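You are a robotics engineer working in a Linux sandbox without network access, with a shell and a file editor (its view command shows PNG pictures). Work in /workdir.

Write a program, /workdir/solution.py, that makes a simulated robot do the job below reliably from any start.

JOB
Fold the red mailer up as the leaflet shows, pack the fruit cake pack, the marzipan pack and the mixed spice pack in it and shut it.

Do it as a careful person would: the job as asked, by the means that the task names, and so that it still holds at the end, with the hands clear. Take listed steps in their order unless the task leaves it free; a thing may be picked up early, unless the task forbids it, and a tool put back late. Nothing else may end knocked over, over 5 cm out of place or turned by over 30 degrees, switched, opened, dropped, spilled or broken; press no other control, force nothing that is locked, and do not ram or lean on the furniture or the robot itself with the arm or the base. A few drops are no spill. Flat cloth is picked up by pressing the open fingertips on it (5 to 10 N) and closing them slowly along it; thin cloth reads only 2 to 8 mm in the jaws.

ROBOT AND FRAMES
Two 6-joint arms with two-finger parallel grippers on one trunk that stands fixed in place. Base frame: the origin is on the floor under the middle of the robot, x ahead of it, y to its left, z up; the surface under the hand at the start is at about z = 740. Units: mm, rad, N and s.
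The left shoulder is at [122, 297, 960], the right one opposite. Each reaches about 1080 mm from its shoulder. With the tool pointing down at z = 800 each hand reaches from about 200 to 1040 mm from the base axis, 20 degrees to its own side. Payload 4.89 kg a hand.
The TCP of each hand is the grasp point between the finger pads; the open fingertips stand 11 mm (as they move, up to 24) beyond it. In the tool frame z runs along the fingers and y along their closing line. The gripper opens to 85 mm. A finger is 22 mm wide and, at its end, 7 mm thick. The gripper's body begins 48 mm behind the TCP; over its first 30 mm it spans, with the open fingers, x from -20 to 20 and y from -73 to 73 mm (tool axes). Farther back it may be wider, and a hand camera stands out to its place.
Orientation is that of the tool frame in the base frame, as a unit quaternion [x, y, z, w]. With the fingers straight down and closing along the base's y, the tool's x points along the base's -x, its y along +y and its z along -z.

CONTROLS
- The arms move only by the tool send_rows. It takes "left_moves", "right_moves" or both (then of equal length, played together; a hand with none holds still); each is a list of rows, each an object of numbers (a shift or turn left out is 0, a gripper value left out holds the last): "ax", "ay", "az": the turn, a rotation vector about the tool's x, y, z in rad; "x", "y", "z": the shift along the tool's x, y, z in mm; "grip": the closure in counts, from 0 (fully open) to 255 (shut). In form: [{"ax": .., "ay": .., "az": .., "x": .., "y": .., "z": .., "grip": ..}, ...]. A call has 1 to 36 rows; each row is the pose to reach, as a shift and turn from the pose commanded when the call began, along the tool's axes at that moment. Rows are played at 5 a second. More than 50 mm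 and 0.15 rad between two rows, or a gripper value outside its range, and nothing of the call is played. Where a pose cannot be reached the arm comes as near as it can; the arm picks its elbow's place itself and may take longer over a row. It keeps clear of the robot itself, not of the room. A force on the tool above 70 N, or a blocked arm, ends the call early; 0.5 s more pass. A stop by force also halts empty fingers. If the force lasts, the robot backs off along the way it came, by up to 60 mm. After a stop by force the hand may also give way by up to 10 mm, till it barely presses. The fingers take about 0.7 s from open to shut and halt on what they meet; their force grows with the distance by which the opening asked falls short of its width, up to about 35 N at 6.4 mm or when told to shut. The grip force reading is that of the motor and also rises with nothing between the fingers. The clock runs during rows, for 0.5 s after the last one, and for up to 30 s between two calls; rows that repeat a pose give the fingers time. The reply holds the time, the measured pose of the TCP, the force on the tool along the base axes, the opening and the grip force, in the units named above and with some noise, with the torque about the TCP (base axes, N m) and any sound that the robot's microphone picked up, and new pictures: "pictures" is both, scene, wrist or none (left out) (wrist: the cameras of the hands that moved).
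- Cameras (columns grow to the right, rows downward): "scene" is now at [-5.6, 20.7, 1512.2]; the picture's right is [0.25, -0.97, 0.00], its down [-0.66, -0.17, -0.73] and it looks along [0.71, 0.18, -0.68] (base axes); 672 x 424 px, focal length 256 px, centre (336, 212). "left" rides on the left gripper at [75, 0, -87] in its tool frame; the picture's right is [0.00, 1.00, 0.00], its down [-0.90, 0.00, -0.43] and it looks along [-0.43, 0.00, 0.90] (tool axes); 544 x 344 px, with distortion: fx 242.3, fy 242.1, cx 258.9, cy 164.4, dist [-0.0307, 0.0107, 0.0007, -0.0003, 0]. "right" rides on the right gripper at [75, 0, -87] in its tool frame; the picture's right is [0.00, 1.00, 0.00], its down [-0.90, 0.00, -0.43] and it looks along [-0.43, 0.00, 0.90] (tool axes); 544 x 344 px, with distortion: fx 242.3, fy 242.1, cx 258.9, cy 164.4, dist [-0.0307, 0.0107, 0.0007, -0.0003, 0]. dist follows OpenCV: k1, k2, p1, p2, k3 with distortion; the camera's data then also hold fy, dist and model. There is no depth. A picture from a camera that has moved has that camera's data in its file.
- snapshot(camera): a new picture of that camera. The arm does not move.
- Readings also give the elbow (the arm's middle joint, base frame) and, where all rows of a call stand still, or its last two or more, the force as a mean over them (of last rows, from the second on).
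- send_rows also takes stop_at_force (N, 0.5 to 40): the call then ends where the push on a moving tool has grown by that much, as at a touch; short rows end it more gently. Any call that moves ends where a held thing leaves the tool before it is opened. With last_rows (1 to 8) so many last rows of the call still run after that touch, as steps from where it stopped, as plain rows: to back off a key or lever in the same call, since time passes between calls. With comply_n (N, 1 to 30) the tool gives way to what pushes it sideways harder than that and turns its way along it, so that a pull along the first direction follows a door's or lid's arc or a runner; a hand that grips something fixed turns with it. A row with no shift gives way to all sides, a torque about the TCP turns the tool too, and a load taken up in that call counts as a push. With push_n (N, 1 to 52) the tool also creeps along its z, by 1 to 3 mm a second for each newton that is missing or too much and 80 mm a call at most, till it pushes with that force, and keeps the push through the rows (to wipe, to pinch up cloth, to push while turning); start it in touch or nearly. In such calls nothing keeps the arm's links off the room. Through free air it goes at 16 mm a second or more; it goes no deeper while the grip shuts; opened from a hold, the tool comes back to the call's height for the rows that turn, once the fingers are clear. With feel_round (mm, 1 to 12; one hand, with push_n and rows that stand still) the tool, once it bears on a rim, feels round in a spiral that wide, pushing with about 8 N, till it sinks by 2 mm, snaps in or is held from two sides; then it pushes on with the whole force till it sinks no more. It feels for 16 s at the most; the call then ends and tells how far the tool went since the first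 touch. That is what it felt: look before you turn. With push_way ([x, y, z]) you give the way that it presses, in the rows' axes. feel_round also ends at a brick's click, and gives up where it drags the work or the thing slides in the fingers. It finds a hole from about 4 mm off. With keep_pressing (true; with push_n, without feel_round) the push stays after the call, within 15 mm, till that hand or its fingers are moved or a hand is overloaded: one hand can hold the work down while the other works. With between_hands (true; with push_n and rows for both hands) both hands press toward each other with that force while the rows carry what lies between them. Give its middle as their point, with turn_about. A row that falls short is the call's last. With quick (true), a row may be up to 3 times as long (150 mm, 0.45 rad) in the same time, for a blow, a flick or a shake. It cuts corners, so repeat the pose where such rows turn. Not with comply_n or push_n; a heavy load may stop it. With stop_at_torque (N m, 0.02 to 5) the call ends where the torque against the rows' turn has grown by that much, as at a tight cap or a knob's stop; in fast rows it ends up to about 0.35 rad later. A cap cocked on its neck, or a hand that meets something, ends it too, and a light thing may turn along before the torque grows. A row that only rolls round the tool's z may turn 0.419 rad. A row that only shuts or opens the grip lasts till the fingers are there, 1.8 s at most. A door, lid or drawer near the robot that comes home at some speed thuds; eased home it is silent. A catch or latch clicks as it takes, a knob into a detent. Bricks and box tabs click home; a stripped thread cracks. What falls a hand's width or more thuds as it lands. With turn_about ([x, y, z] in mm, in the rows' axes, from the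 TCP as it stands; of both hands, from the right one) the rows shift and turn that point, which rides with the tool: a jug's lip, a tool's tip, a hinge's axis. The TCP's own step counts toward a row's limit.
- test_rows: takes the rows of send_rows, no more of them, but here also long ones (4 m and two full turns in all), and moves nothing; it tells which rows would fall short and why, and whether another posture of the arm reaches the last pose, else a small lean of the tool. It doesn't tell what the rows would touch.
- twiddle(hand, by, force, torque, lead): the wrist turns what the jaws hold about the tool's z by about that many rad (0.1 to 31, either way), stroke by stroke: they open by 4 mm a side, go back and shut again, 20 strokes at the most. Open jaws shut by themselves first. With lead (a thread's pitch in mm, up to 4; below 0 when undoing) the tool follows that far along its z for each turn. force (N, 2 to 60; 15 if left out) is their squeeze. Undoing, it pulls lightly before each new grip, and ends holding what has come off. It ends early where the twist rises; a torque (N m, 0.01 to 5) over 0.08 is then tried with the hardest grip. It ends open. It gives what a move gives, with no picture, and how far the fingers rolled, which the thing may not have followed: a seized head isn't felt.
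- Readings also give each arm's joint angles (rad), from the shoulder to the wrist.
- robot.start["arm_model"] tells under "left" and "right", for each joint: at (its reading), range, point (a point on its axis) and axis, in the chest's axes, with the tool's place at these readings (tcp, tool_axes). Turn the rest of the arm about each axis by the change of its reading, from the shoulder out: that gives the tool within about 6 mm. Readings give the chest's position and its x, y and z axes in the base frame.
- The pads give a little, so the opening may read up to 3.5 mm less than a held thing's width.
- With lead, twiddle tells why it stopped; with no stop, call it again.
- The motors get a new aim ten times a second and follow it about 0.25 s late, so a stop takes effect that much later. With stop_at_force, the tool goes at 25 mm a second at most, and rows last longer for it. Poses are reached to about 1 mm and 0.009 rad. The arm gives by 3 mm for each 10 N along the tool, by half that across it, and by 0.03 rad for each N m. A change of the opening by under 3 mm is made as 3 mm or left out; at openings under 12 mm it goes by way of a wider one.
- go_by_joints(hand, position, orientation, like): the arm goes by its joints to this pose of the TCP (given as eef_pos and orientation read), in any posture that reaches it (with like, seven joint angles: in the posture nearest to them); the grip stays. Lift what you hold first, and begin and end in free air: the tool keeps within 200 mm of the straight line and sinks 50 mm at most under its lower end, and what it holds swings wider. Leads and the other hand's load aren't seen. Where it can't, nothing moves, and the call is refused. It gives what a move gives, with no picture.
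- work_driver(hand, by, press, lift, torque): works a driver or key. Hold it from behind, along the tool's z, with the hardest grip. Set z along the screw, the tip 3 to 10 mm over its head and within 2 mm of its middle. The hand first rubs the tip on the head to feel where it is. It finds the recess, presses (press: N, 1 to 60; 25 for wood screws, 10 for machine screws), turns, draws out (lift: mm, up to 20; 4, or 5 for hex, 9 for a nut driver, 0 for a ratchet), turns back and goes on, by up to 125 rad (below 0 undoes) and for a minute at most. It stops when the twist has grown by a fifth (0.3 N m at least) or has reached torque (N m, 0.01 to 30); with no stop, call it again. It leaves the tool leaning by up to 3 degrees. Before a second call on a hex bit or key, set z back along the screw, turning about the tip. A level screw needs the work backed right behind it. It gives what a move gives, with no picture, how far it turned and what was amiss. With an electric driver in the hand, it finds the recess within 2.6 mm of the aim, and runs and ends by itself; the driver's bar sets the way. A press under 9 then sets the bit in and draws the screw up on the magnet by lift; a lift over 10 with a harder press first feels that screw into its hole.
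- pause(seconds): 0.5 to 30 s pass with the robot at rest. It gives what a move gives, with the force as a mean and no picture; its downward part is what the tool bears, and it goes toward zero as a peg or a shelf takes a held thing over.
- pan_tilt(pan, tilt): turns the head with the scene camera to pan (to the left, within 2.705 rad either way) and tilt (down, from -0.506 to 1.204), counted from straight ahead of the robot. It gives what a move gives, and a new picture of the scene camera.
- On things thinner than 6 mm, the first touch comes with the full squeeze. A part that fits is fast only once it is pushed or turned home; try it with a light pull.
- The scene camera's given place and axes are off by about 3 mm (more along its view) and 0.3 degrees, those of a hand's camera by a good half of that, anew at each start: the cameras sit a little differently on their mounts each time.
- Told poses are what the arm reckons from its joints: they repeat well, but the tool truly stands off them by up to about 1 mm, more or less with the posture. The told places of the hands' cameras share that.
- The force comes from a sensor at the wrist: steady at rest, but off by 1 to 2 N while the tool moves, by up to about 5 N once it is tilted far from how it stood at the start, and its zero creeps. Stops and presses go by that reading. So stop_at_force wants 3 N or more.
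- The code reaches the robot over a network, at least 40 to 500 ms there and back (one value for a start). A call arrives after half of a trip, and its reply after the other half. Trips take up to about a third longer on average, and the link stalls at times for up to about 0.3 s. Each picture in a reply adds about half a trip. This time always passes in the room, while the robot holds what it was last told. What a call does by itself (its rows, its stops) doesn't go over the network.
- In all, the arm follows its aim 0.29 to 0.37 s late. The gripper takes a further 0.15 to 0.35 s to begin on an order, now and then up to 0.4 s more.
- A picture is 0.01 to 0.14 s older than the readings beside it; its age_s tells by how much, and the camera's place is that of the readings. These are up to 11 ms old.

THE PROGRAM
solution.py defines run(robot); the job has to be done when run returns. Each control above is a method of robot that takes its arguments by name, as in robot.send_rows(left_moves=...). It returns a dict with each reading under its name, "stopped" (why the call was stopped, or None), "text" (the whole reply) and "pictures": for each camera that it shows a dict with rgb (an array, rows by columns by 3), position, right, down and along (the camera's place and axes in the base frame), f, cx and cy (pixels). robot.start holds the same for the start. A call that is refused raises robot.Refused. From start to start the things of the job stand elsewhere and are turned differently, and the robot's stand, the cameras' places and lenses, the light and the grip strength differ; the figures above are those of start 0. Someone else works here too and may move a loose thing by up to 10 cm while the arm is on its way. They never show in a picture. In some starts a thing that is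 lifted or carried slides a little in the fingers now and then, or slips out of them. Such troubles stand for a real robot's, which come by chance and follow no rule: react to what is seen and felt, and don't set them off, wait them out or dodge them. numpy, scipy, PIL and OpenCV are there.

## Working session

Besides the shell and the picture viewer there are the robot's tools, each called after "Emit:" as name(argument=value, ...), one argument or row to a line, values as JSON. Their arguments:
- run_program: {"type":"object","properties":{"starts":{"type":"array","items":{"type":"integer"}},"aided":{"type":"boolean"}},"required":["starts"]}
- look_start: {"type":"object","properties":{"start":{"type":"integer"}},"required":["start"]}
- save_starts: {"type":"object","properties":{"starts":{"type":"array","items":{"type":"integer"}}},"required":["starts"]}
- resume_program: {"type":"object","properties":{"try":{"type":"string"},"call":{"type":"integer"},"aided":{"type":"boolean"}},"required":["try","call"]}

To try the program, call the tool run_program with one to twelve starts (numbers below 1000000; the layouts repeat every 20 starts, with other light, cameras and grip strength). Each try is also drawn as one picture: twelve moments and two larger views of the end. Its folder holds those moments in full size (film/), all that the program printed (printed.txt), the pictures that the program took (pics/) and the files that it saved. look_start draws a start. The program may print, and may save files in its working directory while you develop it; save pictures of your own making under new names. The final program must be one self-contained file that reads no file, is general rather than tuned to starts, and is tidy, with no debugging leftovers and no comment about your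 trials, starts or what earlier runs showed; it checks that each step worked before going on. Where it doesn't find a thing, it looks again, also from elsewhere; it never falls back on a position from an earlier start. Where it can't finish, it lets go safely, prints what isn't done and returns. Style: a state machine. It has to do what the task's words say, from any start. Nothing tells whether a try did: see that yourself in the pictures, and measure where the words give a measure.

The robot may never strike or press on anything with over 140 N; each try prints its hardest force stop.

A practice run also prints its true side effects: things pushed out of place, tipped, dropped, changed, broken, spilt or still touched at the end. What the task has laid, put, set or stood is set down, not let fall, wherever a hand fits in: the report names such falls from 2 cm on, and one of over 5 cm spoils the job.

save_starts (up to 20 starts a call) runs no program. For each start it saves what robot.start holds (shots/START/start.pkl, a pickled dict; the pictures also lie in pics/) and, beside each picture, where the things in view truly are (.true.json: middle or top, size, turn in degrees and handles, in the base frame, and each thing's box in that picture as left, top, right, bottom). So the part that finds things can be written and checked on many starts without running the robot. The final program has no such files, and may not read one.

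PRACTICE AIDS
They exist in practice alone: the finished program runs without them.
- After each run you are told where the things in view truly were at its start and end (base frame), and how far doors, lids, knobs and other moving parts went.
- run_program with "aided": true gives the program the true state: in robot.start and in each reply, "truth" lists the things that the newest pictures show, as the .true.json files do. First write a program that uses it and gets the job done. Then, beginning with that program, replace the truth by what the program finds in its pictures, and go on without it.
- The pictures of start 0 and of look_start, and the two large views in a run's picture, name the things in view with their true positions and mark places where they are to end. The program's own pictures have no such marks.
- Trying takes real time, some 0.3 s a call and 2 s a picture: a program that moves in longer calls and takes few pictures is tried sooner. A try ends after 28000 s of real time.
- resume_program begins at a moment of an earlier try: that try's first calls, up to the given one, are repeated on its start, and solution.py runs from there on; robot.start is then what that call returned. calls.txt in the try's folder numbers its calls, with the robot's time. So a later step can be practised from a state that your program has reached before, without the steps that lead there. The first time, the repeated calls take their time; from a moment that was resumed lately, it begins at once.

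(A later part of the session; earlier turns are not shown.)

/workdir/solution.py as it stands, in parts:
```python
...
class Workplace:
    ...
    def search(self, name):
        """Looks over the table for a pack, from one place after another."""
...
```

```bash
cd /workdir; cat src/e_fold.py src/g_lid.py
```

```text
# Angle of the back wall, and how far from its crease the finger bears.
BACK_PATH = ((26, 180), (48, 172), (62, 150), (74, 105), (86, 60), (98, 46), (112, 46), (126, 46), (140, 46), (153, 46))
# Angle of an ear, how far its wall gives, and the tilt and swing of the tool.
EAR_PATH = ((0, 0, 45, 0), (25, 5, 45, 0), (50, 8, 45, 0), (75, 8, 42, 5), (100, 4, 38, 10), (120, -3, 34, 15),
            (140, -7, 30, 20), (158, -9, 28, 22))
# Distances of the inner and the outer pad from the middle of the mailer, and their height.
ROLL_PATH = ((180, 240, 86), (135, 195, 97), (100, 160, 106), (86, 146, 110), (65, 125, 97), (59, 119, 75),
             (57.5, 115, 61.5), (59, 110, 52), (61, 103, 41), (66, 98, 30), (72, 97, 23), (78, 96, 17))


class Folder(Workplace):
    """The moves that fold the mailer into a tray."""

    def holding(self, hand, box, u, v, tilt):
        """Pose for pressing on the base, leaning to the hand's own side."""
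        for swing in (0, 15, 30, 45):
            out = turn(UP, -swing * side_of(hand)) @ own_side(hand)
            pose = Pose(box.at(u, v, CARD + FACE * np.sin(np.radians(tilt))), leaning(out, tilt), SHUT)
            if self.suits(hand, pose, 0.5):
                return pose
        return None

    def bear_down(self, hand, pose, force, way=-UP):
        """Presses on from just above the pose and keeps pressing."""
        self.rig.push(hand, way, force, keep_pressing=True, dwell=1)
        if abs(self.rig.measured(hand).tip[2] - pose.tip[2]) > 9:
            raise Setback(f"the {hand} hand did not come down on the mailer")

    def hold(self, hand, pose, force):
        if pose is None:
            raise Setback(f"the {hand} hand cannot reach the mailer")
        rig = self.rig
        rig.reach(hand, *rig.route(hand, pose.backed(130).moved(UP * 20), 0), pose.moved(UP * 20), pose.moved(UP * 4))
        self.bear_down(hand, pose, force)

    def hold_base(self, hand):
        self.hold(hand, self.holding(hand, self.box, side_of(hand) * 22, -3, 35), 25)

    def let_go(self, hand):
        self.rig.reach(hand, self.rig.aim[hand].moved(UP * 35), step=20)
        self.rig.reach(hand, self.rig.aim[hand].backed(130))

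    def prise(self, hand, hinge, out, length, axes, force):
        """Lifts a flat flap by the friction on its edge until its crease takes a set, and comes down before the edge."""
        rig = self.rig
        start = Pose(hinge + out * (length + FACE + 6), axes, SHUT)
        rig.reach(hand, *rig.route(hand, start.moved(UP * 15), 120), start.moved(UP * 3))
        if lookup(self.table.inside, start.tip) > 25:
            rig.push(hand, -UP, 5, dwell=3)
            start = rig.aim[hand].moved(UP * 0.6)
        rig.move(hand, start)
        rig.push(hand, -out, 6, dwell=5)
        rig.push(hand, -out, force, dwell=8)
        for low, high in ((0, 12), (12, 32), (32, 54)):
            now = rig.aim[hand].moved(-arc(length, out, low))
            rig.push(hand, -arc(1.0, out, low * 1.4), force,
                     *[now.moved(arc(length, out, angle)) for angle in np.linspace(low, high, 7)[1:]])
        rig.reach(hand, Pose((*start.tip[:2], rig.aim[hand].tip[2]), axes).moved(out * 8), start.moved(UP * 12 + out * 8))

    def front_wall_plan(self, box):
        """The hand that folds the front wall, its axes, and the other hand's pose. None if they cannot reach."""
        out = box.way(0, -1)
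        for hand in HANDS:
            sign = 1.0 if box.way(1, 0) @ own_side(hand) > 0 else -1.0
            holder = out @ own_side(hand) > -0.3 and self.holding(other(hand), box, -22 * sign, 30, 45)
            if not holder or level(holder.axes[:, 2]) @ out < -0.26:
                continue
            for camera in (out, -out):
                places = ((-22 * sign, -140, 0), (35 * sign, -140, 0), (35 * sign, -28, 45))
                if all(self.suits(hand, Pose(box.at(*place), tool(camera))) for place in places) and self.pinches([box]):
                    return hand, tool(camera), holder
        return None

    def fold_front_wall(self, hand, axes):
        rig, box, out = self.rig, self.box, self.box.way(0, -1)
        side = box.way(1, 0) @ own_side(hand)
        hinge = box.at(40 * side, -HALF_WIDTH)
        line = [(66, 3), (54, 3), (47, 14), (38, 24), (20, 34), (0, 38)]
        path = [Pose(hinge + out * (ahead + FACE) + UP * height, axes, SHUT) for ahead, height in line]
        bend = [box.folded({"front wall": angle}).point("front wall", 40 * side, -HALF_WIDTH - 44)
                for angle in (105, 122, 140, 158)]
        path += [Pose(point + out * (FACE + 1) + UP, axes) for point in bend]
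        if box.folds["front wall"] < 16:
            self.prise(hand, box.at(-22 * np.sign(side), -HALF_WIDTH), out, 57.3, axes, 16)
        else:
            rig.reach(hand, *rig.route(hand, path[0].moved(UP * 10), 120))
        rig.move(hand, *path, step=15)
        rig.wait(4.0)
        rig.reach(hand, *path[-2:-7:-1], path[-6].moved(out * 15 + UP * 60))

    def drag(self, shift):
        """Draws the flat mailer along by pressing on it. It follows the finger about half way."""
        rig, home = self.rig, level(self.rig.arm["left"].foot - self.box.centre)
        pose = Pose(self.box.at(0, 45, CARD + FACE * np.sin(np.radians(25))) - shift / 2, tool(home, home, 25), SHUT)
        self.hold("left", pose, 14)
        rig.push("left", -UP, 14, rig.aim["left"].moved(2 * shift), step=12)
        self.let_go("left")

    def pinches(self, stages):
        """Poses in which the left hand takes the mailer by its front wall through these places, if it can."""
        arm = self.rig.arm["left"]

        def pinch(stage, sign, tilt=0.0, lift=0.0):
            pose = Pose(stage.at(0, -HALF_WIDTH, 18), tool(stage.way(sign, 0)))
            return pose.turned(stage.at(0, -HALF_WIDTH), stage.way(1, 0), tilt).moved(UP * lift)

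        for sign in (1, -1):
            path = [pinch(stages[0], sign), pinch(stages[0], sign, 0, 1), *(pinch(stage, sign, 24, 9) for stage in stages),
                    pinch(stages[-1], sign, 8, 3), pinch(stages[-1], sign)]
            if all(arm.reaches(pose) for pose in path) and np.abs(np.diff([arm.solve(p)[-1] for p in path])).max() < 2:
                return path
        return None

    def take_front_wall(self, pose):
        rig, box = self.rig, self.box
        above = pose.moved(box.way(0, -1) * 32 * np.cos(np.radians(box.folds["front wall"]))).gripping(counts(56))
        rig.reach("left", *rig.route("left", above.moved(UP * 70), 240), above.moved(UP * 52))
        if not rig.move("left", above.moved(UP * 20), pose, stop_at_force=8):
            raise Setback("the fingers did not get over the front wall")
        rig.move("left", pose.gripping(SHUT), dwell=4, loose=True)
        if not 0.8 < rig.width("left") < 7:
            raise Setback("the front wall is not in the fingers")

    def leave_front_wall(self):
        now = self.rig.aim["left"].gripping(counts(50))
        away = now.moved(self.box.way(0, -1) * 6)
        self.rig.reach("left", now, away, away, away.moved(UP * 80), loose=True)

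    def carry(self, stages):
        """Carries the mailer by its front wall through as many of these places as the wrist allows."""
        for count in range(len(stages), 1, -1):
            path = self.pinches(stages[:count])
            if path:
                break
        else:
            raise Trouble("the left hand cannot carry the mailer")
        self.take_front_wall(path[0])
        try:
            self.rig.move("left", *path[1:], step=25, swing=0.11)
        finally:    # if it slips out, it lies where the hand is
            now = self.rig.measured("left")
            turning = bearing(now.axes[:, 0]) - bearing(path[0].axes[:, 0])
            centre = now.tip * (1, 1, 0) + turn(UP, turning) @ (self.box.centre - path[0].tip * (1, 1, 0))
            self.box = self.box.placed(centre, self.box.yaw + turning)
        self.leave_front_wall()

    def crease_back_wall(self):
        """The right hand pins the back wall while the left one lifts the base against it."""
        rig, box = self.rig, self.box
        out, across = box.way(0, 1), box.way(1, 0)
        front, back = (box.at(0, v, CARD / 2) for v in (-HALF_WIDTH, HALF_WIDTH))
        self.take_front_wall(Pose(box.at(0, -HALF_WIDTH, 18), tool(across)))
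        self.hold("right", Pose(box.at(0, 104, CARD + FACE * np.sin(np.radians(50))), tool(out, out, 50), SHUT), 30)
        start = rig.aim["left"]
        path = [start.turned(front, across, angle * 0.65).turned(back, across, -angle) for angle in range(0, 85, 7)]
        rig.move("left", *path, step=20)
        rig.wait(4.0)
        rig.move("left", *path[-2:6:-1], step=25)
        self.let_go("right")
        rig.reach("right", rig.aim["right"].moved(out * 110))
        rig.move("left", *path[6::-1], step=25)
        self.leave_front_wall()

    def fold_back_wall(self):
        """Presses the back wall over from behind, beginning at the lid."""
        rig, box, out = self.rig, self.box, self.box.way(0, 1)
        axes = tool(out, out, 50)
        path = [box.folded({"back wall": angle, "lid": 0.0}).touching("back wall", 0, HALF_WIDTH + radius, axes)
                for angle, radius in BACK_PATH]
        rig.reach("right", *rig.route("right", Pose(box.at(0, 300, 70), axes, SHUT), 200))
        self.hold("left", self.holding("left", box, 0, -3, 31), 35)
        rig.move("right", *path, step=12)
        rig.wait(4.0)
        rig.reach("right", *path[-2:-6:-1], path[-5].moved(out * 45), path[-5].moved(out * 150 + UP * 40), step=25)
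        self.let_go("left")

    def fold_ear(self, hand, end):
        """Folds an ear well past square, so that it springs back to square."""
        rig, box, side = self.rig, self.box, side_of(hand)
        ear, wall, sign = f"{hand} {end} ear", f"{end} wall", 1.0 if end == "back" else -1.0
        out, path = box.way(side, 0), []
        for angle, give, tilt, swing in EAR_PATH:
            axes = leaning(turn(UP, -swing * side * (end == "back")) @ out, tilt)
            bent = box.folded({ear: angle, wall: box.folds[wall] + give})
            path.append(bent.touching(ear, side * 131, sign * (HALF_WIDTH + 22), axes))
        outside = path[0].moved(box.way(0, sign) * 34 - out * 6).gripping(SHUT)
        rig.reach(hand, outside.moved(out * 60 + UP * 70), outside.moved(out * 25), outside)
        rig.move(hand, *path, step=15)
        rig.wait(4.0)
        rig.reach(hand, *path[-2:2:-1], path[3].moved(out * 50 + UP * 20), step=25)

    def raise_side(self, hand):
        """Stands an outer wall up against the ears."""
        rig, box, side = self.rig, self.box, side_of(hand)
        out, hinge = box.way(side, 0), box.at(side * HALF_LENGTH, 0)
        axes = leaning(out, 45)
        path = [Pose(hinge + out * ahead + UP * 9.5, axes, SHUT) for ahead in (140, 89)]
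        path += [Pose(hinge + UP * CARD / 2 + arc(82, out, angle) - axes[:, 0] * FACE, axes) for angle in range(24, 106, 9)]
        if box.point(f"{hand} inner wall", side * 212.7, 0)[2] < TABLE + 13:
            self.prise(hand, hinge + out * WALL_HEIGHT, out, 61.2, tool(-out), 11)
        rig.reach(hand, path[0])
        rig.move(hand, *path[1:], step=9)
        rig.wait(2.0)
        rig.reach(hand, *path[-2:-6:-1], path[-5].moved(out * 35), path[-5].moved(out * 70 + UP * 60), step=25)

    def square_walls(self, hand):
        """Bears on both ears of one side and draws them together, which stands the front and back walls up."""
        rig, box, side = self.rig, self.box, side_of(hand)
        pose = Pose(box.at(side * 88, 0, 66 - draw_back(80)), tool(box.way(-side, 0)), counts(80))
        rig.reach(hand, *rig.route(hand, pose.moved(UP * 25), 200))
        rig.reach(hand, pose.moved(UP * 4), pose, dwell=2, loose=True)
        rig.push(hand, -UP, 10, dwell=2, loose=True)
        rig.push(hand, -UP, 18, rig.aim[hand].gripping(counts(66)), dwell=2, keep_pressing=True, loose=True)

    def straddle(self, hand, inner, outer, height):
        """Pose, leaning to the front, with the pads that far from the middle and their low corners that high."""
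        box, opening = self.box, outer - inner
        axes = tool(box.way(0, -1), box.way(0, -1), 40)
        corner = box.at(side_of(hand) * (inner + outer) / 2, 20, height)
        return Pose(corner - FACE * axes[:, 0] + axes[:, 2] * draw_back(opening), axes, counts(opening))

    def roll_side(self, hand, squared):
        """Rolls an inner wall over the ears and presses it down until its tabs click. Tells whether they did.

        The hand then keeps hold of the wall. If the other hand has `squared` the walls, it eases off for the press,
        because the wall's top does not get past a back wall that leans in.
        """
        rig, clicks = self.rig, self.rig.clicks
        path = [self.straddle(hand, *stage) for stage in ROLL_PATH]
        rig.reach(hand, *rig.route(hand, path[0], 170))
        rig.move(hand, *path[1:4], step=12, loose=True)
        rig.move(hand, *path[4:], step=5, loose=True)
        for height, ease in ((12, 13), (8, 4), (14, -9), (8, 5), (11, -13), (8, 11)):
            pinch = self.straddle(hand, 86.5, 93.5, height)
            rig.move(hand, pinch.gripping(SHUT), dwell=7, loose=True)
            rig.move(hand, pinch.gripping(counts(16)), dwell=2, loose=True)
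            if squared:
                rig.move(other(hand), rig.aim[other(hand)].moved(UP * ease), step=3, dwell=4, loose=True)
            rig.move(hand, pinch, dwell=4, loose=True)
            rig.push(hand, -UP, 52, dwell=6, loose=True)
            if rig.clicks == clicks:
                rig.move(hand, rig.aim[hand].moved(-UP * 6), step=2, dwell=6, loose=True)
            if rig.clicks > clicks:
                rig.push(hand, -UP, 42, rig.aim[hand].gripping(counts(14)), dwell=8, loose=True)    # seats the wall's top
                rig.push(hand, -UP, 15, rig.aim[hand].gripping(SHUT), keep_pressing=True, dwell=3, loose=True)
                return True
            rig.reach(hand, rig.aim[hand].moved(UP * 40).gripping(counts(26)), step=12, dwell=2, loose=True)
        return False


# Place of the fingertips along the lid and before it, their opening, and how far the lid gives.
SQUEEZE_PATH = ((122, 26, 56, 0), (100, 26, 56, 1), (88, 28, 56, 2), (74, 30, 54, 2), (63, 29, 40, 4), (52, 18.5, 21, 5))


class Closer(Folder):
    """The moves that fold the lid's flaps and shut the mailer."""

    def steady(self, hand):
        """Presses on the top of a side wall, clear of the lid's way."""
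        rig, box, side = self.rig, self.box, side_of(hand)
        out = box.way(side, 0)
        axes = tool(out, out, 25)
        pose = Pose(box.at(side * HALF_LENGTH, -8, WALL_HEIGHT + CARD) + axes[:, 0] * 3, axes, SHUT)
        rig.reach(hand, *rig.route(hand, pose.backed(60), 170), pose.backed(6))
        self.bear_down(hand, pose, 38, unit(-UP - out * 0.25))

    def hold_floor(self, hand):
        """Presses on the floor of the tray, leaning out over the side wall."""
        rig, box, side = self.rig, self.box, side_of(hand)
        pose = Pose(box.at(-side * 8, -12, CARD + 3), tool(box.way(0, -1), box.way(side, 0), 22), SHUT)
        rig.reach(hand, *rig.route(hand, pose.backed(90), 190), pose.backed(15), pose.moved(UP * 4))
        self.bear_down(hand, pose, 32)

    def fork(self, hand, wide, path):
        """Slips the fingers over a flap, and takes it through the poses with a little play."""
        rig = self.rig
        rig.reach(hand, *rig.route(hand, wide.backed(55), wide.tip[2] + 70 - TABLE))
        rig.move(hand, wide, step=25)
        rig.move(hand, wide.towards(path[0], 0.5).gripping(counts(28)), *[path[0].gripping(counts(14))] * 2, path[0],
                 dwell=3, step=15, loose=True)
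        rig.move(hand, *path[1:], step=20, swing=0.11, loose=True)
        rig.wait(3.0)
        back = len(path) // 2
        rig.move(hand, *path[-2:back - 1:-1], loose=True)
        wide = path[back].gripping(counts(36))
        rig.reach(hand, wide, wide, wide, wide.backed(55), loose=True)

    def swing_wing(self, hand):
        """Swings a wing of the lid to just past square."""
        box, side, wing = self.box, side_of(hand), f"{hand} lid wing"
        path = []
        for angle in np.linspace(0, 110, 9):
            stage = box.folded({"back wall": 90, "lid": -10, wing: angle})
            across, along = stage.frame(wing)[0].T[:2]
            fingers, camera = (side * across * np.cos(a) + along * np.sin(a) for a in np.radians((215, -55)))
            path.append(Pose(stage.point(wing, side * 103, 184), aiming(fingers, camera), counts(6)))
        self.fork(hand, Pose(box.point(wing, side * 103, 188), path[0].axes, counts(55)), path)

    def squeeze_wing(self, hand):
        """Squeezes a wing against the lid, so that it springs back nearly to square."""
        rig, box, side = self.rig, self.box, side_of(hand)
        path = []
        for u, front, opening, give in SQUEEZE_PATH:
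            stage = box.folded({"lid": box.folds["lid"] + give})
            along, ahead = box.folded({"back wall": 90, "lid": -12}).frame("lid")[0].T[1:]
            fingers = turn(ahead, side * 25) @ box.way(-side, 0)
            tip = stage.point("lid", side * u, 178) + ahead * (front - opening / 2) + fingers * draw_back(opening)
            path.append(Pose(tip, aiming(fingers, -along), counts(opening)))
        rig.reach(hand, *rig.route(hand, path[0].backed(20), 0), path[0])
        rig.move(hand, *path[1:], step=9, loose=True)
        rig.wait(4.0)
        wide = path[-1].gripping(counts(66))
        rig.reach(hand, wide, wide, wide.backed(90), step=25, loose=True)

    def fold_tuck(self, hand):
        """Swings the tuck flap forwards, pushing the lid back meanwhile."""
        box, side = self.box, side_of(hand)
        rest, path = box.folds["lid"] + box.folds["back wall"] - 90, []
        for pitch in np.linspace(0, 84, 9):
            lid = rest + (-32 - rest) * pitch / 84
            stage = box.folded({"back wall": 90, "lid": lid, "tuck flap": pitch - lid})
            axes = turn(box.way(1, 0), pitch) @ tool(box.way(side, 0))
            path.append(Pose(stage.point("tuck flap", side * 46, 250), axes, counts(6)))
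        self.fork(hand, Pose(box.point("tuck flap", side * 46, 257), path[0].axes, counts(60)), path)

    def astride(self, hand, rear, front):
        """Pose with the fingertips at two points, one before the other."""
        y = unit(front - rear)
        x = self.box.way(side_of(hand), 0)
        z = np.cross(x, y)
        z *= -np.sign(z[2])
        opening = np.linalg.norm(front - rear)
        return Pose((rear + front) / 2 + z * draw_back(opening), np.column_stack([x, np.cross(z, x), z]), counts(opening))

    def close_lid(self, hand):
        """Brings the lid down with one finger while the other steers the tuck flap in behind the front wall."""
        rig, box, u = self.rig, self.box, -side_of(hand) * 18
        rest, ahead = np.clip(box.folds["tuck flap"], 45, 75), box.way(0, -1)

        def outside(lid, name, v, gap=0.0, tuck=0.0):
            stage = box.folded({"lid": lid, "tuck flap": tuck})
            return stage.point(name, u, v) - stage.frame(name)[0][:, 2] * (CARD / 2 + gap)

        def wide(lid, rise):
            rear = outside(lid, "lid", 215)
            return self.astride(hand, rear, rear + arc(80, ahead, rise))

        clear = min(box.folds["lid"] - 12, 30)
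        path = [wide(clear, max(14, clear))] + [wide(lid, rise) for lid, rise in ((8, 10), (20, 22), (30, 30)) if lid > clear]
        for lid, tuck, v, gap in ((40, rest, 265, 12), (47, rest + 4, 265, 1), (50, 80, 265, 0), (52, 97, 265, 0),
                                  (55, 114, 263, 0), (62, 114, 259, 0), (67, 113, 254, 0), (73, 107, 250, 0)):
            path.append(self.astride(hand, outside(lid, "lid", 210, 1), outside(lid, "tuck flap", v, gap, tuck)))
        rig.reach(hand, *rig.route(hand, path[0].moved(UP * 60), 260))
        rig.move(hand, *path, step=12, swing=0.1, loose=True)
        rear = [outside(lid, "lid", 212) for lid in (75, 78, 84, 90)]
        rig.move(hand, *[self.astride(hand, point, point + arc(opening, ahead, rise))
                         for point, opening, rise in zip(rear, (44, 50, 50, 50), (-20, -5, 0, 0))], step=5, loose=True)
        rig.wait(3.0)
        rig.reach(hand, rig.aim[hand].moved(UP * 50), loose=True)

    def press_lid(self, hand):
        """Presses the lid home. Tells whether it went down level with the walls."""
        rig, box = self.rig, self.box
        pose = Pose(box.at(0, -38, WALL_HEIGHT + 10), tool(box.way(side_of(hand), 0)), SHUT)
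        rig.reach(hand, *rig.route(hand, pose.moved(UP * 70), 0), dwell=2)
        rig.move(hand, pose, step=8)
        rig.push(hand, -UP, 16, dwell=20)
        height = rig.measured(hand).tip[2] - TABLE
        rig.reach(hand, pose.moved(UP * 90))
        return height < WALL_HEIGHT + 7
```

```bash
cd /workdir; cat src/*.py > solution.py; python3 -m pyflakes solution.py 2>&1 | head; python3 - <<'E'
import ast,re
src=open('/workdir/solution.py').read()
t=ast.parse(src)
names=[n.name for n in ast.walk(t) if isinstance(n,(ast.FunctionDef,ast.ClassDef))]
names+=[x.id for n in t.body if isinstance(n,ast.Assign) for tg in n.targets for x in ast.walk(tg) if isinstance(x,ast.Name)]
print('unused:',[n for n in set(names) if len(re.findall(r'\b'+n+r'\b',src))<2 and not n.startswith('__')])
print('max line',max(len(l) for l in src.splitlines()), 'lines',len(src.splitlines()))
print([l for l in src.splitlines() if re.search(r'open\(|pickle|truth|imwrite|\.save',l)])
E
```

```text
python3.13: No module named pyflakes
unused: []
max line 126 lines 1839
[]
```

Emit:
run_program(
  starts=[115,133,135,138,140,151,142,143,146,147,154,157],
)

```text
start 115: the program ran to its end; ended at 978 s after 312 calls; force stops 0; side effects: none; picture: runs/064_start115/film.png
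truly, at the start (base frame, mm): red mailer middle [785.0, 315.0, 741.0], turned -105.0 degrees; fruit cake pack middle [1023.0, 483.0, 755.0], turned -63.0 degrees; red mailer inside top [789.0, 314.0, 743.0], turned -105.0 degrees; marzipan pack middle [548.0, 98.0, 749.0], turned -162.0 degrees; mixed spice pack middle [572.0, -119.0, 750.0], turned 132.0 degrees; red mailer left front ear middle [730.0, 449.0, 741.0], turned to -0.0 degrees (shut 90.0, open 0.0); red mailer front wall middle [700.0, 337.0, 741.0], turned to 0.0 degrees (shut 90.0, open 0.0); red mailer right front ear middle [672.0, 224.0, 741.0], turned to -0.0 degrees (shut 90.0, open 0.0); red mailer left outer wall middle [816.0, 433.0, 741.0], turned to -0.0 degrees (shut 90.0, open 0.0); red mailer left wall top middle [824.0, 465.0, 741.0], turned to 0.0 degrees (shut 90.0, open 0.0); red mailer right inner wall middle [738.0, 134.0, 741.0], turned to 0.0 degrees (shut 90.0, open 0.0); red mailer left inner wall middle [832.0, 496.0, 741.0], turned to 0.0 degrees (shut 90.0, open 0.0); red mailer right wall top middle [746.0, 165.0, 741.0], turned to 0.0 degrees (shut 90.0, open 0.0)
truly, at the end (base frame, mm): red mailer right wall top middle [681.0, 84.0, 799.0], turned to 92.4 degrees (shut 90.0, open 0.0); red mailer left wall top middle [643.0, 260.0, 799.0], turned to 92.8 degrees (shut 90.0, open 0.0); red mailer right outer wall middle [682.0, 80.0, 771.0], turned to 89.5 degrees (shut 90.0, open 0.0); red mailer left outer wall middle [642.0, 263.0, 771.0], turned to 89.5 degrees (shut 90.0, open 0.0); red mailer right lid wing middle [680.0, 91.0, 776.0], turned to 89.0 degrees (shut 90.0, open 0.0); red mailer left lid wing middle [645.0, 252.0, 776.0], turned to 88.9 degrees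 (shut 90.0, open 0.0); red mailer right inner wall middle [681.0, 87.0, 771.0], turned to 86.9 degrees (shut 90.0, open 0.0); red mailer left inner wall middle [644.0, 256.0, 771.0], turned to 86.5 degrees (shut 90.0, open 0.0); red mailer lid middle [663.0, 172.0, 797.0], turned to 91.4 degrees (shut 90.0, open 0.0); red mailer front wall middle [604.0, 159.0, 770.0], turned to 89.4 degrees (shut 90.0, open 0.0); red mailer back wall middle [719.0, 184.0, 771.0], turned to 90.9 degrees (shut 90.0, open 0.0); mailer leaflet middle [1092.0, -10.0, 873.0], turned -135.0 degrees
truly, parts that move: red mailer left front ear turns from 90 (shut) to 0 (open) degrees: -0 at the start, -34.7 to 161.5 on the way, 89.5 at the end; red mailer front wall turns from 90 (shut) to 0 (open) degrees: 0 at the start, 0 to 148.6 on the way, 89.4 at the end; red mailer right front ear turns from 90 (shut) to 0 (open) degrees: -0 at the start, -34.7 to 159.7 on the way, 89.5 at the end; red mailer left outer wall turns from 90 (shut) to 0 (open) degrees: -0 at the start, -0 to 94.8 on the way, 89.5 at the end; red mailer left wall top turns from 90 (shut) to 0 (open) degrees: 0 at the start, 0 to 94.8 on the way, 92.8 at the end; red mailer right inner wall turns from 90 (shut) to 0 (open) degrees: 0 at the start, 0 to 132.8 on the way, 86.9 at the end; red mailer left inner wall turns from 90 (shut) to 0 (open) degrees: 0 at the start, 0 to 130 on the way, 86.5 at the end; red mailer right wall top turns from 90 (shut) to 0 (open) degrees: 0 at the start, 0 to 94.5 on the way, 92.4 at the end
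The mailer is folded, packed and shut.

start 133: the program ran to its end; ended at 276 s after 85 calls; force stops 0; side effects: none; picture: runs/064_start133/film.png
truly, at the start (base frame, mm): red mailer middle [792.0, 306.0, 741.0], turned -159.0 degrees; fruit cake pack middle [1033.0, 548.0, 755.0], turned 62.0 degrees; red mailer inside top [793.0, 303.0, 743.0], turned -159.0 degrees; marzipan pack middle [560.0, 98.0, 749.0], turned 39.0 degrees; mixed spice pack middle [696.0, 11.0, 750.0], turned -68.0 degrees; red mailer right front ear middle [652.0, 345.0, 741.0], turned to -0.0 degrees (shut 90.0, open 0.0); red mailer right inner wall middle [618.0, 239.0, 741.0], turned to 0.0 degrees (shut 90.0, open 0.0); red mailer right wall top middle [647.0, 251.0, 741.0], turned to 0.0 degrees (shut 90.0, open 0.0); red mailer right outer wall middle [677.0, 262.0, 741.0], turned to -0.0 degrees (shut 90.0, open 0.0); red mailer front wall middle [760.0, 388.0, 741.0], turned to 0.0 degrees (shut 90.0, open 0.0); red mailer right lid wing middle [758.0, 105.0, 741.0], turned to 0.0 degrees (shut 90.0, open 0.0); red mailer right back ear middle [715.0, 184.0, 741.0], turned to 0.0 degrees (shut 90.0, open 0.0)
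truly, at the end (base frame, mm): red mailer middle [793.0, 305.0, 742.0], turned -159.0 degrees; fruit cake pack middle [724.0, 413.0, 755.0], turned 9.0 degrees; red mailer inside top [795.0, 302.0, 743.0], turned -159.0 degrees; marzipan pack middle [571.0, -166.0, 749.0], turned -49.0 degrees; mixed spice pack middle [356.0, 26.0, 750.0], turned -53.0 degrees; red mailer right front ear middle [661.0, 327.0, 769.0], turned to -16.8 degrees (shut 90.0, open 0.0); red mailer right inner wall middle [619.0, 238.0, 742.0], turned to -0.0 degrees (shut 90.0, open 0.0); red mailer right wall top middle [649.0, 249.0, 742.0], turned to -0.0 degrees (shut 90.0, open 0.0); red mailer right outer wall middle [679.0, 261.0, 742.0], turned to 0.0 degrees (shut 90.0, open 0.0); red mailer front wall middle [771.0, 362.0, 770.0], turned to 85.9 degrees (shut 90.0, open 0.0); red mailer right back ear middle [717.0, 182.0, 742.0], turned to 0.0 degrees (shut 90.0, open 0.0)
truly, parts that move: red mailer right front ear turns from 90 (shut) to 0 (open) degrees: -0 at the start, -39.2 to -0 on the way, -16.8 at the end; red mailer right inner wall turns from 90 (shut) to 0 (open) degrees: 0 at the start, 0 to 0 on the way, -0 at the end; red mailer right wall top turns from 90 (shut) to 0 (open) degrees: 0 at the start, 0 to 0 on the way, -0 at the end; red mailer right outer wall turns from 90 (shut) to 0 (open) degrees: -0 at the start, -0 to -0 on the way, 0 at the end; red mailer front wall turns from 90 (shut) to 0 (open) degrees: 0 at the start, 0 to 149.7 on the way, 85.9 at the end; red mailer right lid wing turns from 90 (shut) to 0 (open) degrees: 0 at the start, 0 to 0 on the way, 0 at the end; red mailer right back ear turns from 90 (shut) to 0 (open) degrees: 0 at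 the start, 0 to 0 on the way, 0 at the end; red mailer lid turns from 90 (shut) to 0 (open) degrees: -0 at the start, -0 to -0 on the way, -0 at the end
Stopped because the fruit cake pack cannot be moved to a free place. Not done: making room round the mailer, drawing the mailer within reach, folding the front wall, moving the mailer to the work spot, folding the back wall, turning the mailer to the front, folding the ears, raising the outer walls, locking the inner walls, folding the lid's wings and tuck flap, packing, shutting the lid.

start 135: the program ran to its end; ended at 968 s after 314 calls; force stops 0; side effects: none; picture: runs/064_start135/film.png
truly, at the start (base frame, mm): red mailer middle [785.0, 315.0, 741.0], turned -105.0 degrees; fruit cake pack middle [1023.0, 483.0, 755.0], turned -63.0 degrees; red mailer inside top [789.0, 314.0, 743.0], turned -105.0 degrees; marzipan pack middle [548.0, 98.0, 749.0], turned -162.0 degrees; mixed spice pack middle [572.0, -119.0, 750.0], turned 132.0 degrees; red mailer right inner wall middle [738.0, 134.0, 741.0], turned to 0.0 degrees (shut 90.0, open 0.0); red mailer left front ear middle [730.0, 449.0, 741.0], turned to -0.0 degrees (shut 90.0, open 0.0); red mailer right wall top middle [746.0, 165.0, 741.0], turned to 0.0 degrees (shut 90.0, open 0.0); red mailer right front ear middle [672.0, 224.0, 741.0], turned to -0.0 degrees (shut 90.0, open 0.0); red mailer front wall middle [700.0, 337.0, 741.0], turned to 0.0 degrees (shut 90.0, open 0.0); red mailer right outer wall middle [754.0, 196.0, 741.0], turned to -0.0 degrees (shut 90.0, open 0.0); red mailer left outer wall middle [816.0, 433.0, 741.0], turned to -0.0 degrees (shut 90.0, open 0.0); red mailer left wall top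 middle [824.0, 465.0, 741.0], turned to 0.0 degrees (shut 90.0, open 0.0); red mailer left inner wall middle [832.0, 496.0, 741.0], turned to 0.0 degrees (shut 90.0, open 0.0); red mailer right back ear middle [839.0, 181.0, 741.0], turned to 0.0 degrees (shut 90.0, open 0.0); red mailer left back ear middle [898.0, 405.0, 741.0], turned to 0.0 degrees (shut 90.0, open 0.0)
truly, at the end (base frame, mm): red mailer left wall top middle [651.0, 255.0, 799.0], turned to 92.5 degrees (shut 90.0, open 0.0); red mailer right wall top middle [683.0, 77.0, 799.0], turned to 92.2 degrees (shut 90.0, open 0.0); red mailer left outer wall middle [650.0, 258.0, 771.0], turned to 89.5 degrees (shut 90.0, open 0.0); red mailer left lid wing middle [652.0, 247.0, 776.0], turned to 89.6 degrees (shut 90.0, open 0.0); red mailer left inner wall middle [651.0, 251.0, 771.0], turned to 86.8 degrees (shut 90.0, open 0.0); red mailer right outer wall middle [684.0, 74.0, 771.0], turned to 89.5 degrees (shut 90.0, open 0.0); red mailer right lid wing middle [682.0, 85.0, 776.0], turned to 90.2 degrees (shut 90.0, open 0.0); red mailer right inner wall middle [682.0, 81.0, 771.0], turned to 87.1 degrees (shut 90.0, open 0.0); red mailer lid middle [668.0, 166.0, 797.0], turned to 91.5 degrees (shut 90.0, open 0.0); red mailer front wall middle [609.0, 155.0, 770.0], turned to 89.4 degrees (shut 90.0, open 0.0); red mailer back wall middle [724.0, 176.0, 771.0], turned to 90.8 degrees (shut 90.0, open 0.0)
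truly, parts that move: red mailer right inner wall turns from 90 (shut) to 0 (open) degrees: 0 at the start, 0 to 132.1 on the way, 87.1 at the end; red mailer left front ear turns from 90 (shut) to 0 (open) degrees: -0 at the start, -34.4 to 164.4 on the way, 89.5 at the end; red mailer right wall top turns from 90 (shut) to 0 (open) degrees: 0 at the start, 0 to 94.2 on the way, 92.2 at the end; red mailer right front ear turns from 90 (shut) to 0 (open) degrees: -0 at the start, -34.4 to 157.6 on the way, 89.5 at the end; red mailer front wall turns from 90 (shut) to 0 (open) degrees: 0 at the start, 0 to 148.5 on the way, 89.4 at the end; red mailer right outer wall turns from 90 (shut) to 0 (open) degrees: -0 at the start, -0.1 to 95.1 on the way, 89.5 at the end; red mailer left outer wall turns from 90 (shut) to 0 (open) degrees: -0 at the start, -0.1 to 98.1 on the way, 89.5 at the end; red mailer left wall top turns from 90 (shut) to 0 (open) degrees: 0 at the start, 0 to 94.4 on the way, 92.5 at the end
The mailer is folded, packed and shut.

start 138: the program ran to its end; ended at 1082 s after 342 calls; force stops 1, the hardest at 70 N; side effects: none; picture: runs/064_start138/film.png
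truly, at the start (base frame, mm): red mailer middle [794.0, 299.0, 741.0], turned -143.0 degrees; fruit cake pack middle [1037.0, 453.0, 755.0], turned -23.0 degrees; red mailer inside top [797.0, 295.0, 743.0], turned -143.0 degrees; marzipan pack middle [631.0, 27.0, 749.0], turned -56.0 degrees; mixed spice pack middle [760.0, 42.0, 750.0], turned 117.0 degrees; red mailer right front ear middle [649.0, 298.0, 741.0], turned to -0.0 degrees (shut 90.0, open 0.0); red mailer front wall middle [741.0, 369.0, 741.0], turned to 0.0 degrees (shut 90.0, open 0.0); red mailer right wall top middle [671.0, 205.0, 741.0], turned to 0.0 degrees (shut 90.0, open 0.0); red mailer right inner wall middle [646.0, 186.0, 741.0], turned to 0.0 degrees (shut 90.0, open 0.0); red mailer right outer wall middle [697.0, 225.0, 741.0], turned to -0.0 degrees (shut 90.0, open 0.0); red mailer right back ear middle [754.0, 159.0, 741.0], turned to 0.0 degrees (shut 90.0, open 0.0); red mailer left front ear middle [834.0, 438.0, 741.0], turned to -0.0 degrees (shut 90.0, open 0.0); red mailer right lid wing middle [818.0, 96.0, 741.0], turned to 0.0 degrees (shut 90.0, open 0.0)
truly, at the end (base frame, mm): red mailer left wall top middle [645.0, 258.0, 799.0], turned to 92.6 degrees (shut 90.0, open 0.0); red mailer right wall top middle [679.0, 81.0, 799.0], turned to 92.7 degrees (shut 90.0, open 0.0); red mailer left outer wall middle [644.0, 261.0, 771.0], turned to 89.5 degrees (shut 90.0, open 0.0); red mailer left lid wing middle [647.0, 250.0, 776.0], turned to 88.9 degrees (shut 90.0, open 0.0); red mailer right outer wall middle [679.0, 77.0, 771.0], turned to 89.5 degrees (shut 90.0, open 0.0); red mailer left inner wall middle [646.0, 254.0, 771.0], turned to 86.7 degrees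 (shut 90.0, open 0.0); red mailer right lid wing middle [678.0, 88.0, 776.0], turned to 88.9 degrees (shut 90.0, open 0.0); red mailer right inner wall middle [678.0, 84.0, 771.0], turned to 86.6 degrees (shut 90.0, open 0.0); red mailer lid middle [662.0, 169.0, 797.0], turned to 91.5 degrees (shut 90.0, open 0.0); red mailer back wall middle [719.0, 180.0, 771.0], turned to 90.8 degrees (shut 90.0, open 0.0); red mailer front wall middle [603.0, 158.0, 770.0], turned to 89.3 degrees (shut 90.0, open 0.0); mailer leaflet middle [1072.0, -22.0, 873.0], turned -133.0 degrees
truly, parts that move: red mailer right front ear turns from 90 (shut) to 0 (open) degrees: -0 at the start, -43.2 to 158 on the way, 89.5 at the end; red mailer front wall turns from 90 (shut) to 0 (open) degrees: 0 at the start, 0 to 150.7 on the way, 89.3 at the end; red mailer right wall top turns from 90 (shut) to 0 (open) degrees: 0 at the start, -0.1 to 94.7 on the way, 92.7 at the end; red mailer right inner wall turns from 90 (shut) to 0 (open) degrees: 0 at the start, -0.1 to 130.5 on the way, 86.6 at the end; red mailer right outer wall turns from 90 (shut) to 0 (open) degrees: -0 at the start, -0.2 to 96.8 on the way, 89.5 at the end; red mailer right back ear turns from 90 (shut) to 0 (open) degrees: 0 at the start, -1 to 158.1 on the way, 89.5 at the end; red mailer left front ear turns from 90 (shut) to 0 (open) degrees: -0 at the start, -43.2 to 163.5 on the way, 89.5 at the end; red mailer right lid wing turns from 90 (shut) to 0 (open) degrees: 0 at the start, 0 to 151.4 on the way, 88.9 at the end
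Setback in making room round the mailer: stopped in row 7 (left hand): the held thing left the tool; the commanded pose is now the measured one
Setback in folding the back wall: stopped in row 34 (left hand): the force on the tool passed its limit at 70 N (the readings are from after the stop); the commanded pose is now the measured one
Setback in packing: the fingers met the mixed spice pack
Setback in packing: the mixed spice pack has been moved
Setback in packing: stopped in row 1 (right hand): the held thing left the tool; the commanded pose is now the measured one
The mailer is folded, packed and shut.

start 140: the program ran to its end; ended at 1162 s after 337 calls; force stops 0; side effects: none; picture: runs/064_start140/film.png
truly, at the start (base frame, mm): red mailer middle [795.0, 277.0, 741.0], turned -21.0 degrees; fruit cake pack middle [1062.0, 586.0, 755.0], turned -169.0 degrees; red mailer inside top [796.0, 281.0, 743.0], turned -21.0 degrees; marzipan pack middle [595.0, 86.0, 749.0], turned -151.0 degrees; mixed spice pack middle [807.0, 27.0, 750.0], turned -136.0 degrees; red mailer left inner wall middle [620.0, 344.0, 741.0], turned to -0.0 degrees (shut 90.0, open 0.0); red mailer left wall top middle [650.0, 332.0, 741.0], turned to -0.0 degrees (shut 90.0, open 0.0); red mailer left back ear middle [717.0, 400.0, 741.0], turned to 0.0 degrees (shut 90.0, open 0.0); red mailer left outer wall middle [680.0, 321.0, 741.0], turned to -0.0 degrees (shut 90.0, open 0.0); red mailer left lid wing middle [760.0, 478.0, 741.0], turned to 0.0 degrees (shut 90.0, open 0.0); red mailer left front ear middle [655.0, 237.0, 741.0], turned to -0.0 degrees (shut 90.0, open 0.0); red mailer front wall middle [763.0, 195.0, 741.0], turned to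 0.0 degrees (shut 90.0, open 0.0); red mailer back wall middle [826.0, 360.0, 741.0], turned to -0.0 degrees (shut 90.0, open 0.0); red mailer lid middle [857.0, 440.0, 741.0], turned to -0.0 degrees (shut 90.0, open 0.0)
truly, at the end (base frame, mm): red mailer left wall top middle [633.0, 265.0, 799.0], turned to 92.5 degrees (shut 90.0, open 0.0); red mailer right wall top middle [666.0, 88.0, 799.0], turned to 92.4 degrees (shut 90.0, open 0.0); red mailer left outer wall middle [632.0, 268.0, 771.0], turned to 89.5 degrees (shut 90.0, open 0.0); red mailer left lid wing middle [635.0, 257.0, 776.0], turned to 89.7 degrees (shut 90.0, open 0.0); red mailer right outer wall middle [667.0, 84.0, 771.0], turned to 89.5 degrees (shut 90.0, open 0.0); red mailer right lid wing middle [665.0, 95.0, 776.0], turned to 89.2 degrees (shut 90.0, open 0.0); red mailer left inner wall middle [634.0, 261.0, 771.0], turned to 86.8 degrees (shut 90.0, open 0.0); red mailer right inner wall middle [665.0, 91.0, 771.0], turned to 86.8 degrees (shut 90.0, open 0.0); red mailer lid middle [650.0, 176.0, 797.0], turned to 91.5 degrees (shut 90.0, open 0.0); red mailer front wall middle [591.0, 165.0, 770.0], turned to 89.4 degrees (shut 90.0, open 0.0); red mailer back wall middle [707.0, 187.0, 771.0], turned to 90.8 degrees (shut 90.0, open 0.0); mailer leaflet middle [1065.0, -24.0, 873.0], turned -137.0 degrees
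truly, parts that move: red mailer left inner wall turns from 90 (shut) to 0 (open) degrees: -0 at the start, -0.3 to 129.3 on the way, 86.8 at the end; red mailer left wall top turns from 90 (shut) to 0 (open) degrees: -0 at the start, -0.7 to 94.5 on the way, 92.5 at the end; red mailer left back ear turns from 90 (shut) to 0 (open) degrees: 0 at the start, -11.4 to 161.3 on the way, 89.5 at the end; red mailer left outer wall turns from 90 (shut) to 0 (open) degrees: -0 at the start, -0.1 to 96.7 on the way, 89.5 at the end; red mailer left lid wing turns from 90 (shut) to 0 (open) degrees: 0 at the start, -0.4 to 153.8 on the way, 89.7 at the end; red mailer left front ear turns from 90 (shut) to 0 (open) degrees: -0 at the start, -30.6 to 163 on the way, 89.5 at the end; red mailer front wall turns from 90 (shut) to 0 (open) degrees: 0 at the start, 0 to 147.6 on the way, 89.4 at the end; red mailer back wall turns from 90 (shut) to 0 (open) degrees: -0 at the start, -0 to 140.2 on the way, 90.8 at the end
Setback in packing: stopped in row 2 (right hand): the held thing left the tool; the commanded pose is now the measured one
The mailer is folded, packed and shut.

start 151: the program ran to its end; ended at 1164 s after 335 calls; force stops 0; side effects: none; picture: runs/064_start151/film.png
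truly, at the start (base frame, mm): red mailer middle [900.0, 211.0, 741.0], turned 79.0 degrees; fruit cake pack middle [949.0, 473.0, 755.0], turned 109.0 degrees; red mailer inside top [896.0, 212.0, 743.0], turned 79.0 degrees; marzipan pack middle [659.0, 7.0, 749.0], turned -54.0 degrees; mixed spice pack middle [506.0, -68.0, 750.0], turned 105.0 degrees; red mailer right lid wing middle [747.0, 346.0, 741.0], turned to 0.0 degrees (shut 90.0, open 0.0); red mailer tuck flap middle [648.0, 260.0, 741.0], turned to -0.0 degrees (shut 90.0, open 0.0); red mailer lid middle [729.0, 245.0, 741.0], turned to -0.0 degrees (shut 90.0, open 0.0); red mailer right back ear middle [837.0, 342.0, 741.0], turned to 0.0 degrees (shut 90.0, open 0.0); red mailer back wall middle [813.0, 228.0, 741.0], turned to -0.0 degrees (shut 90.0, open 0.0); red mailer left lid wing middle [708.0, 143.0, 741.0], turned to 0.0 degrees (shut 90.0, open 0.0); red mailer right wall top middle [930.0, 363.0, 741.0], turned to 0.0 degrees (shut 90.0, open 0.0); red mailer right outer wall middle [923.0, 331.0, 741.0], turned to 0.0 degrees (shut 90.0, open 0.0); red mailer right inner wall middle [936.0, 394.0, 741.0], turned to 0.0 degrees (shut 90.0, open 0.0); red mailer left inner wall middle [864.0, 28.0, 741.0], turned to 0.0 degrees (shut 90.0, open 0.0); red mailer left back ear middle [793.0, 114.0, 741.0], turned to 0.0 degrees (shut 90.0, open 0.0)
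truly, at the end (base frame, mm): red mailer left wall top middle [649.0, 259.0, 799.0], turned to 92.7 degrees (shut 90.0, open 0.0); red mailer right wall top middle [679.0, 81.0, 799.0], turned to 92.5 degrees (shut 90.0, open 0.0); red mailer left outer wall middle [648.0, 263.0, 771.0], turned to 89.5 degrees (shut 90.0, open 0.0); red mailer left lid wing middle [650.0, 252.0, 776.0], turned to 89.0 degrees (shut 90.0, open 0.0); red mailer left inner wall middle [649.0, 256.0, 771.0], turned to 86.6 degrees (shut 90.0, open 0.0); red mailer right outer wall middle [679.0, 78.0, 771.0], turned to 89.5 degrees (shut 90.0, open 0.0); red mailer right lid wing middle [678.0, 89.0, 776.0], turned to 88.9 degrees (shut 90.0, open 0.0); red mailer right inner wall middle [678.0, 85.0, 771.0], turned to 86.8 degrees (shut 90.0, open 0.0); red mailer lid middle [665.0, 170.0, 797.0], turned to 91.5 degrees (shut 90.0, open 0.0); red mailer front wall middle [605.0, 160.0, 770.0], turned to 89.3 degrees (shut 90.0, open 0.0); red mailer back wall middle [722.0, 180.0, 771.0], turned to 90.8 degrees (shut 90.0, open 0.0)
truly, parts that move: red mailer right lid wing turns from 90 (shut) to 0 (open) degrees: 0 at the start, 0 to 151.4 on the way, 88.9 at the end; red mailer tuck flap turns from 90 (shut) to 0 (open) degrees: -0 at the start, -0 to 112.7 on the way, 88 at the end; red mailer lid turns from 90 (shut) to 0 (open) degrees: -0 at the start, -52.5 to 91.5 on the way, 91.5 at the end; red mailer right back ear turns from 90 (shut) to 0 (open) degrees: 0 at the start, -10.5 to 157 on the way, 89.5 at the end; red mailer back wall turns from 90 (shut) to 0 (open) degrees: -0 at the start, -0 to 139.8 on the way, 90.8 at the end; red mailer left lid wing turns from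 90 (shut) to 0 (open) degrees: 0 at the start, 0 to 152.3 on the way, 89 at the end; red mailer right wall top turns from 90 (shut) to 0 (open) degrees: 0 at the start, 0 to 94.6 on the way, 92.5 at the end; red mailer right outer wall turns from 90 (shut) to 0 (open) degrees: 0 at the start, -0.1 to 94.4 on the way, 89.5 at the end
The mailer is folded, packed and shut.

start 142: the program ran to its end; ended at 955 s after 309 calls; force stops 0; side effects: none; picture: runs/064_start142/film.png
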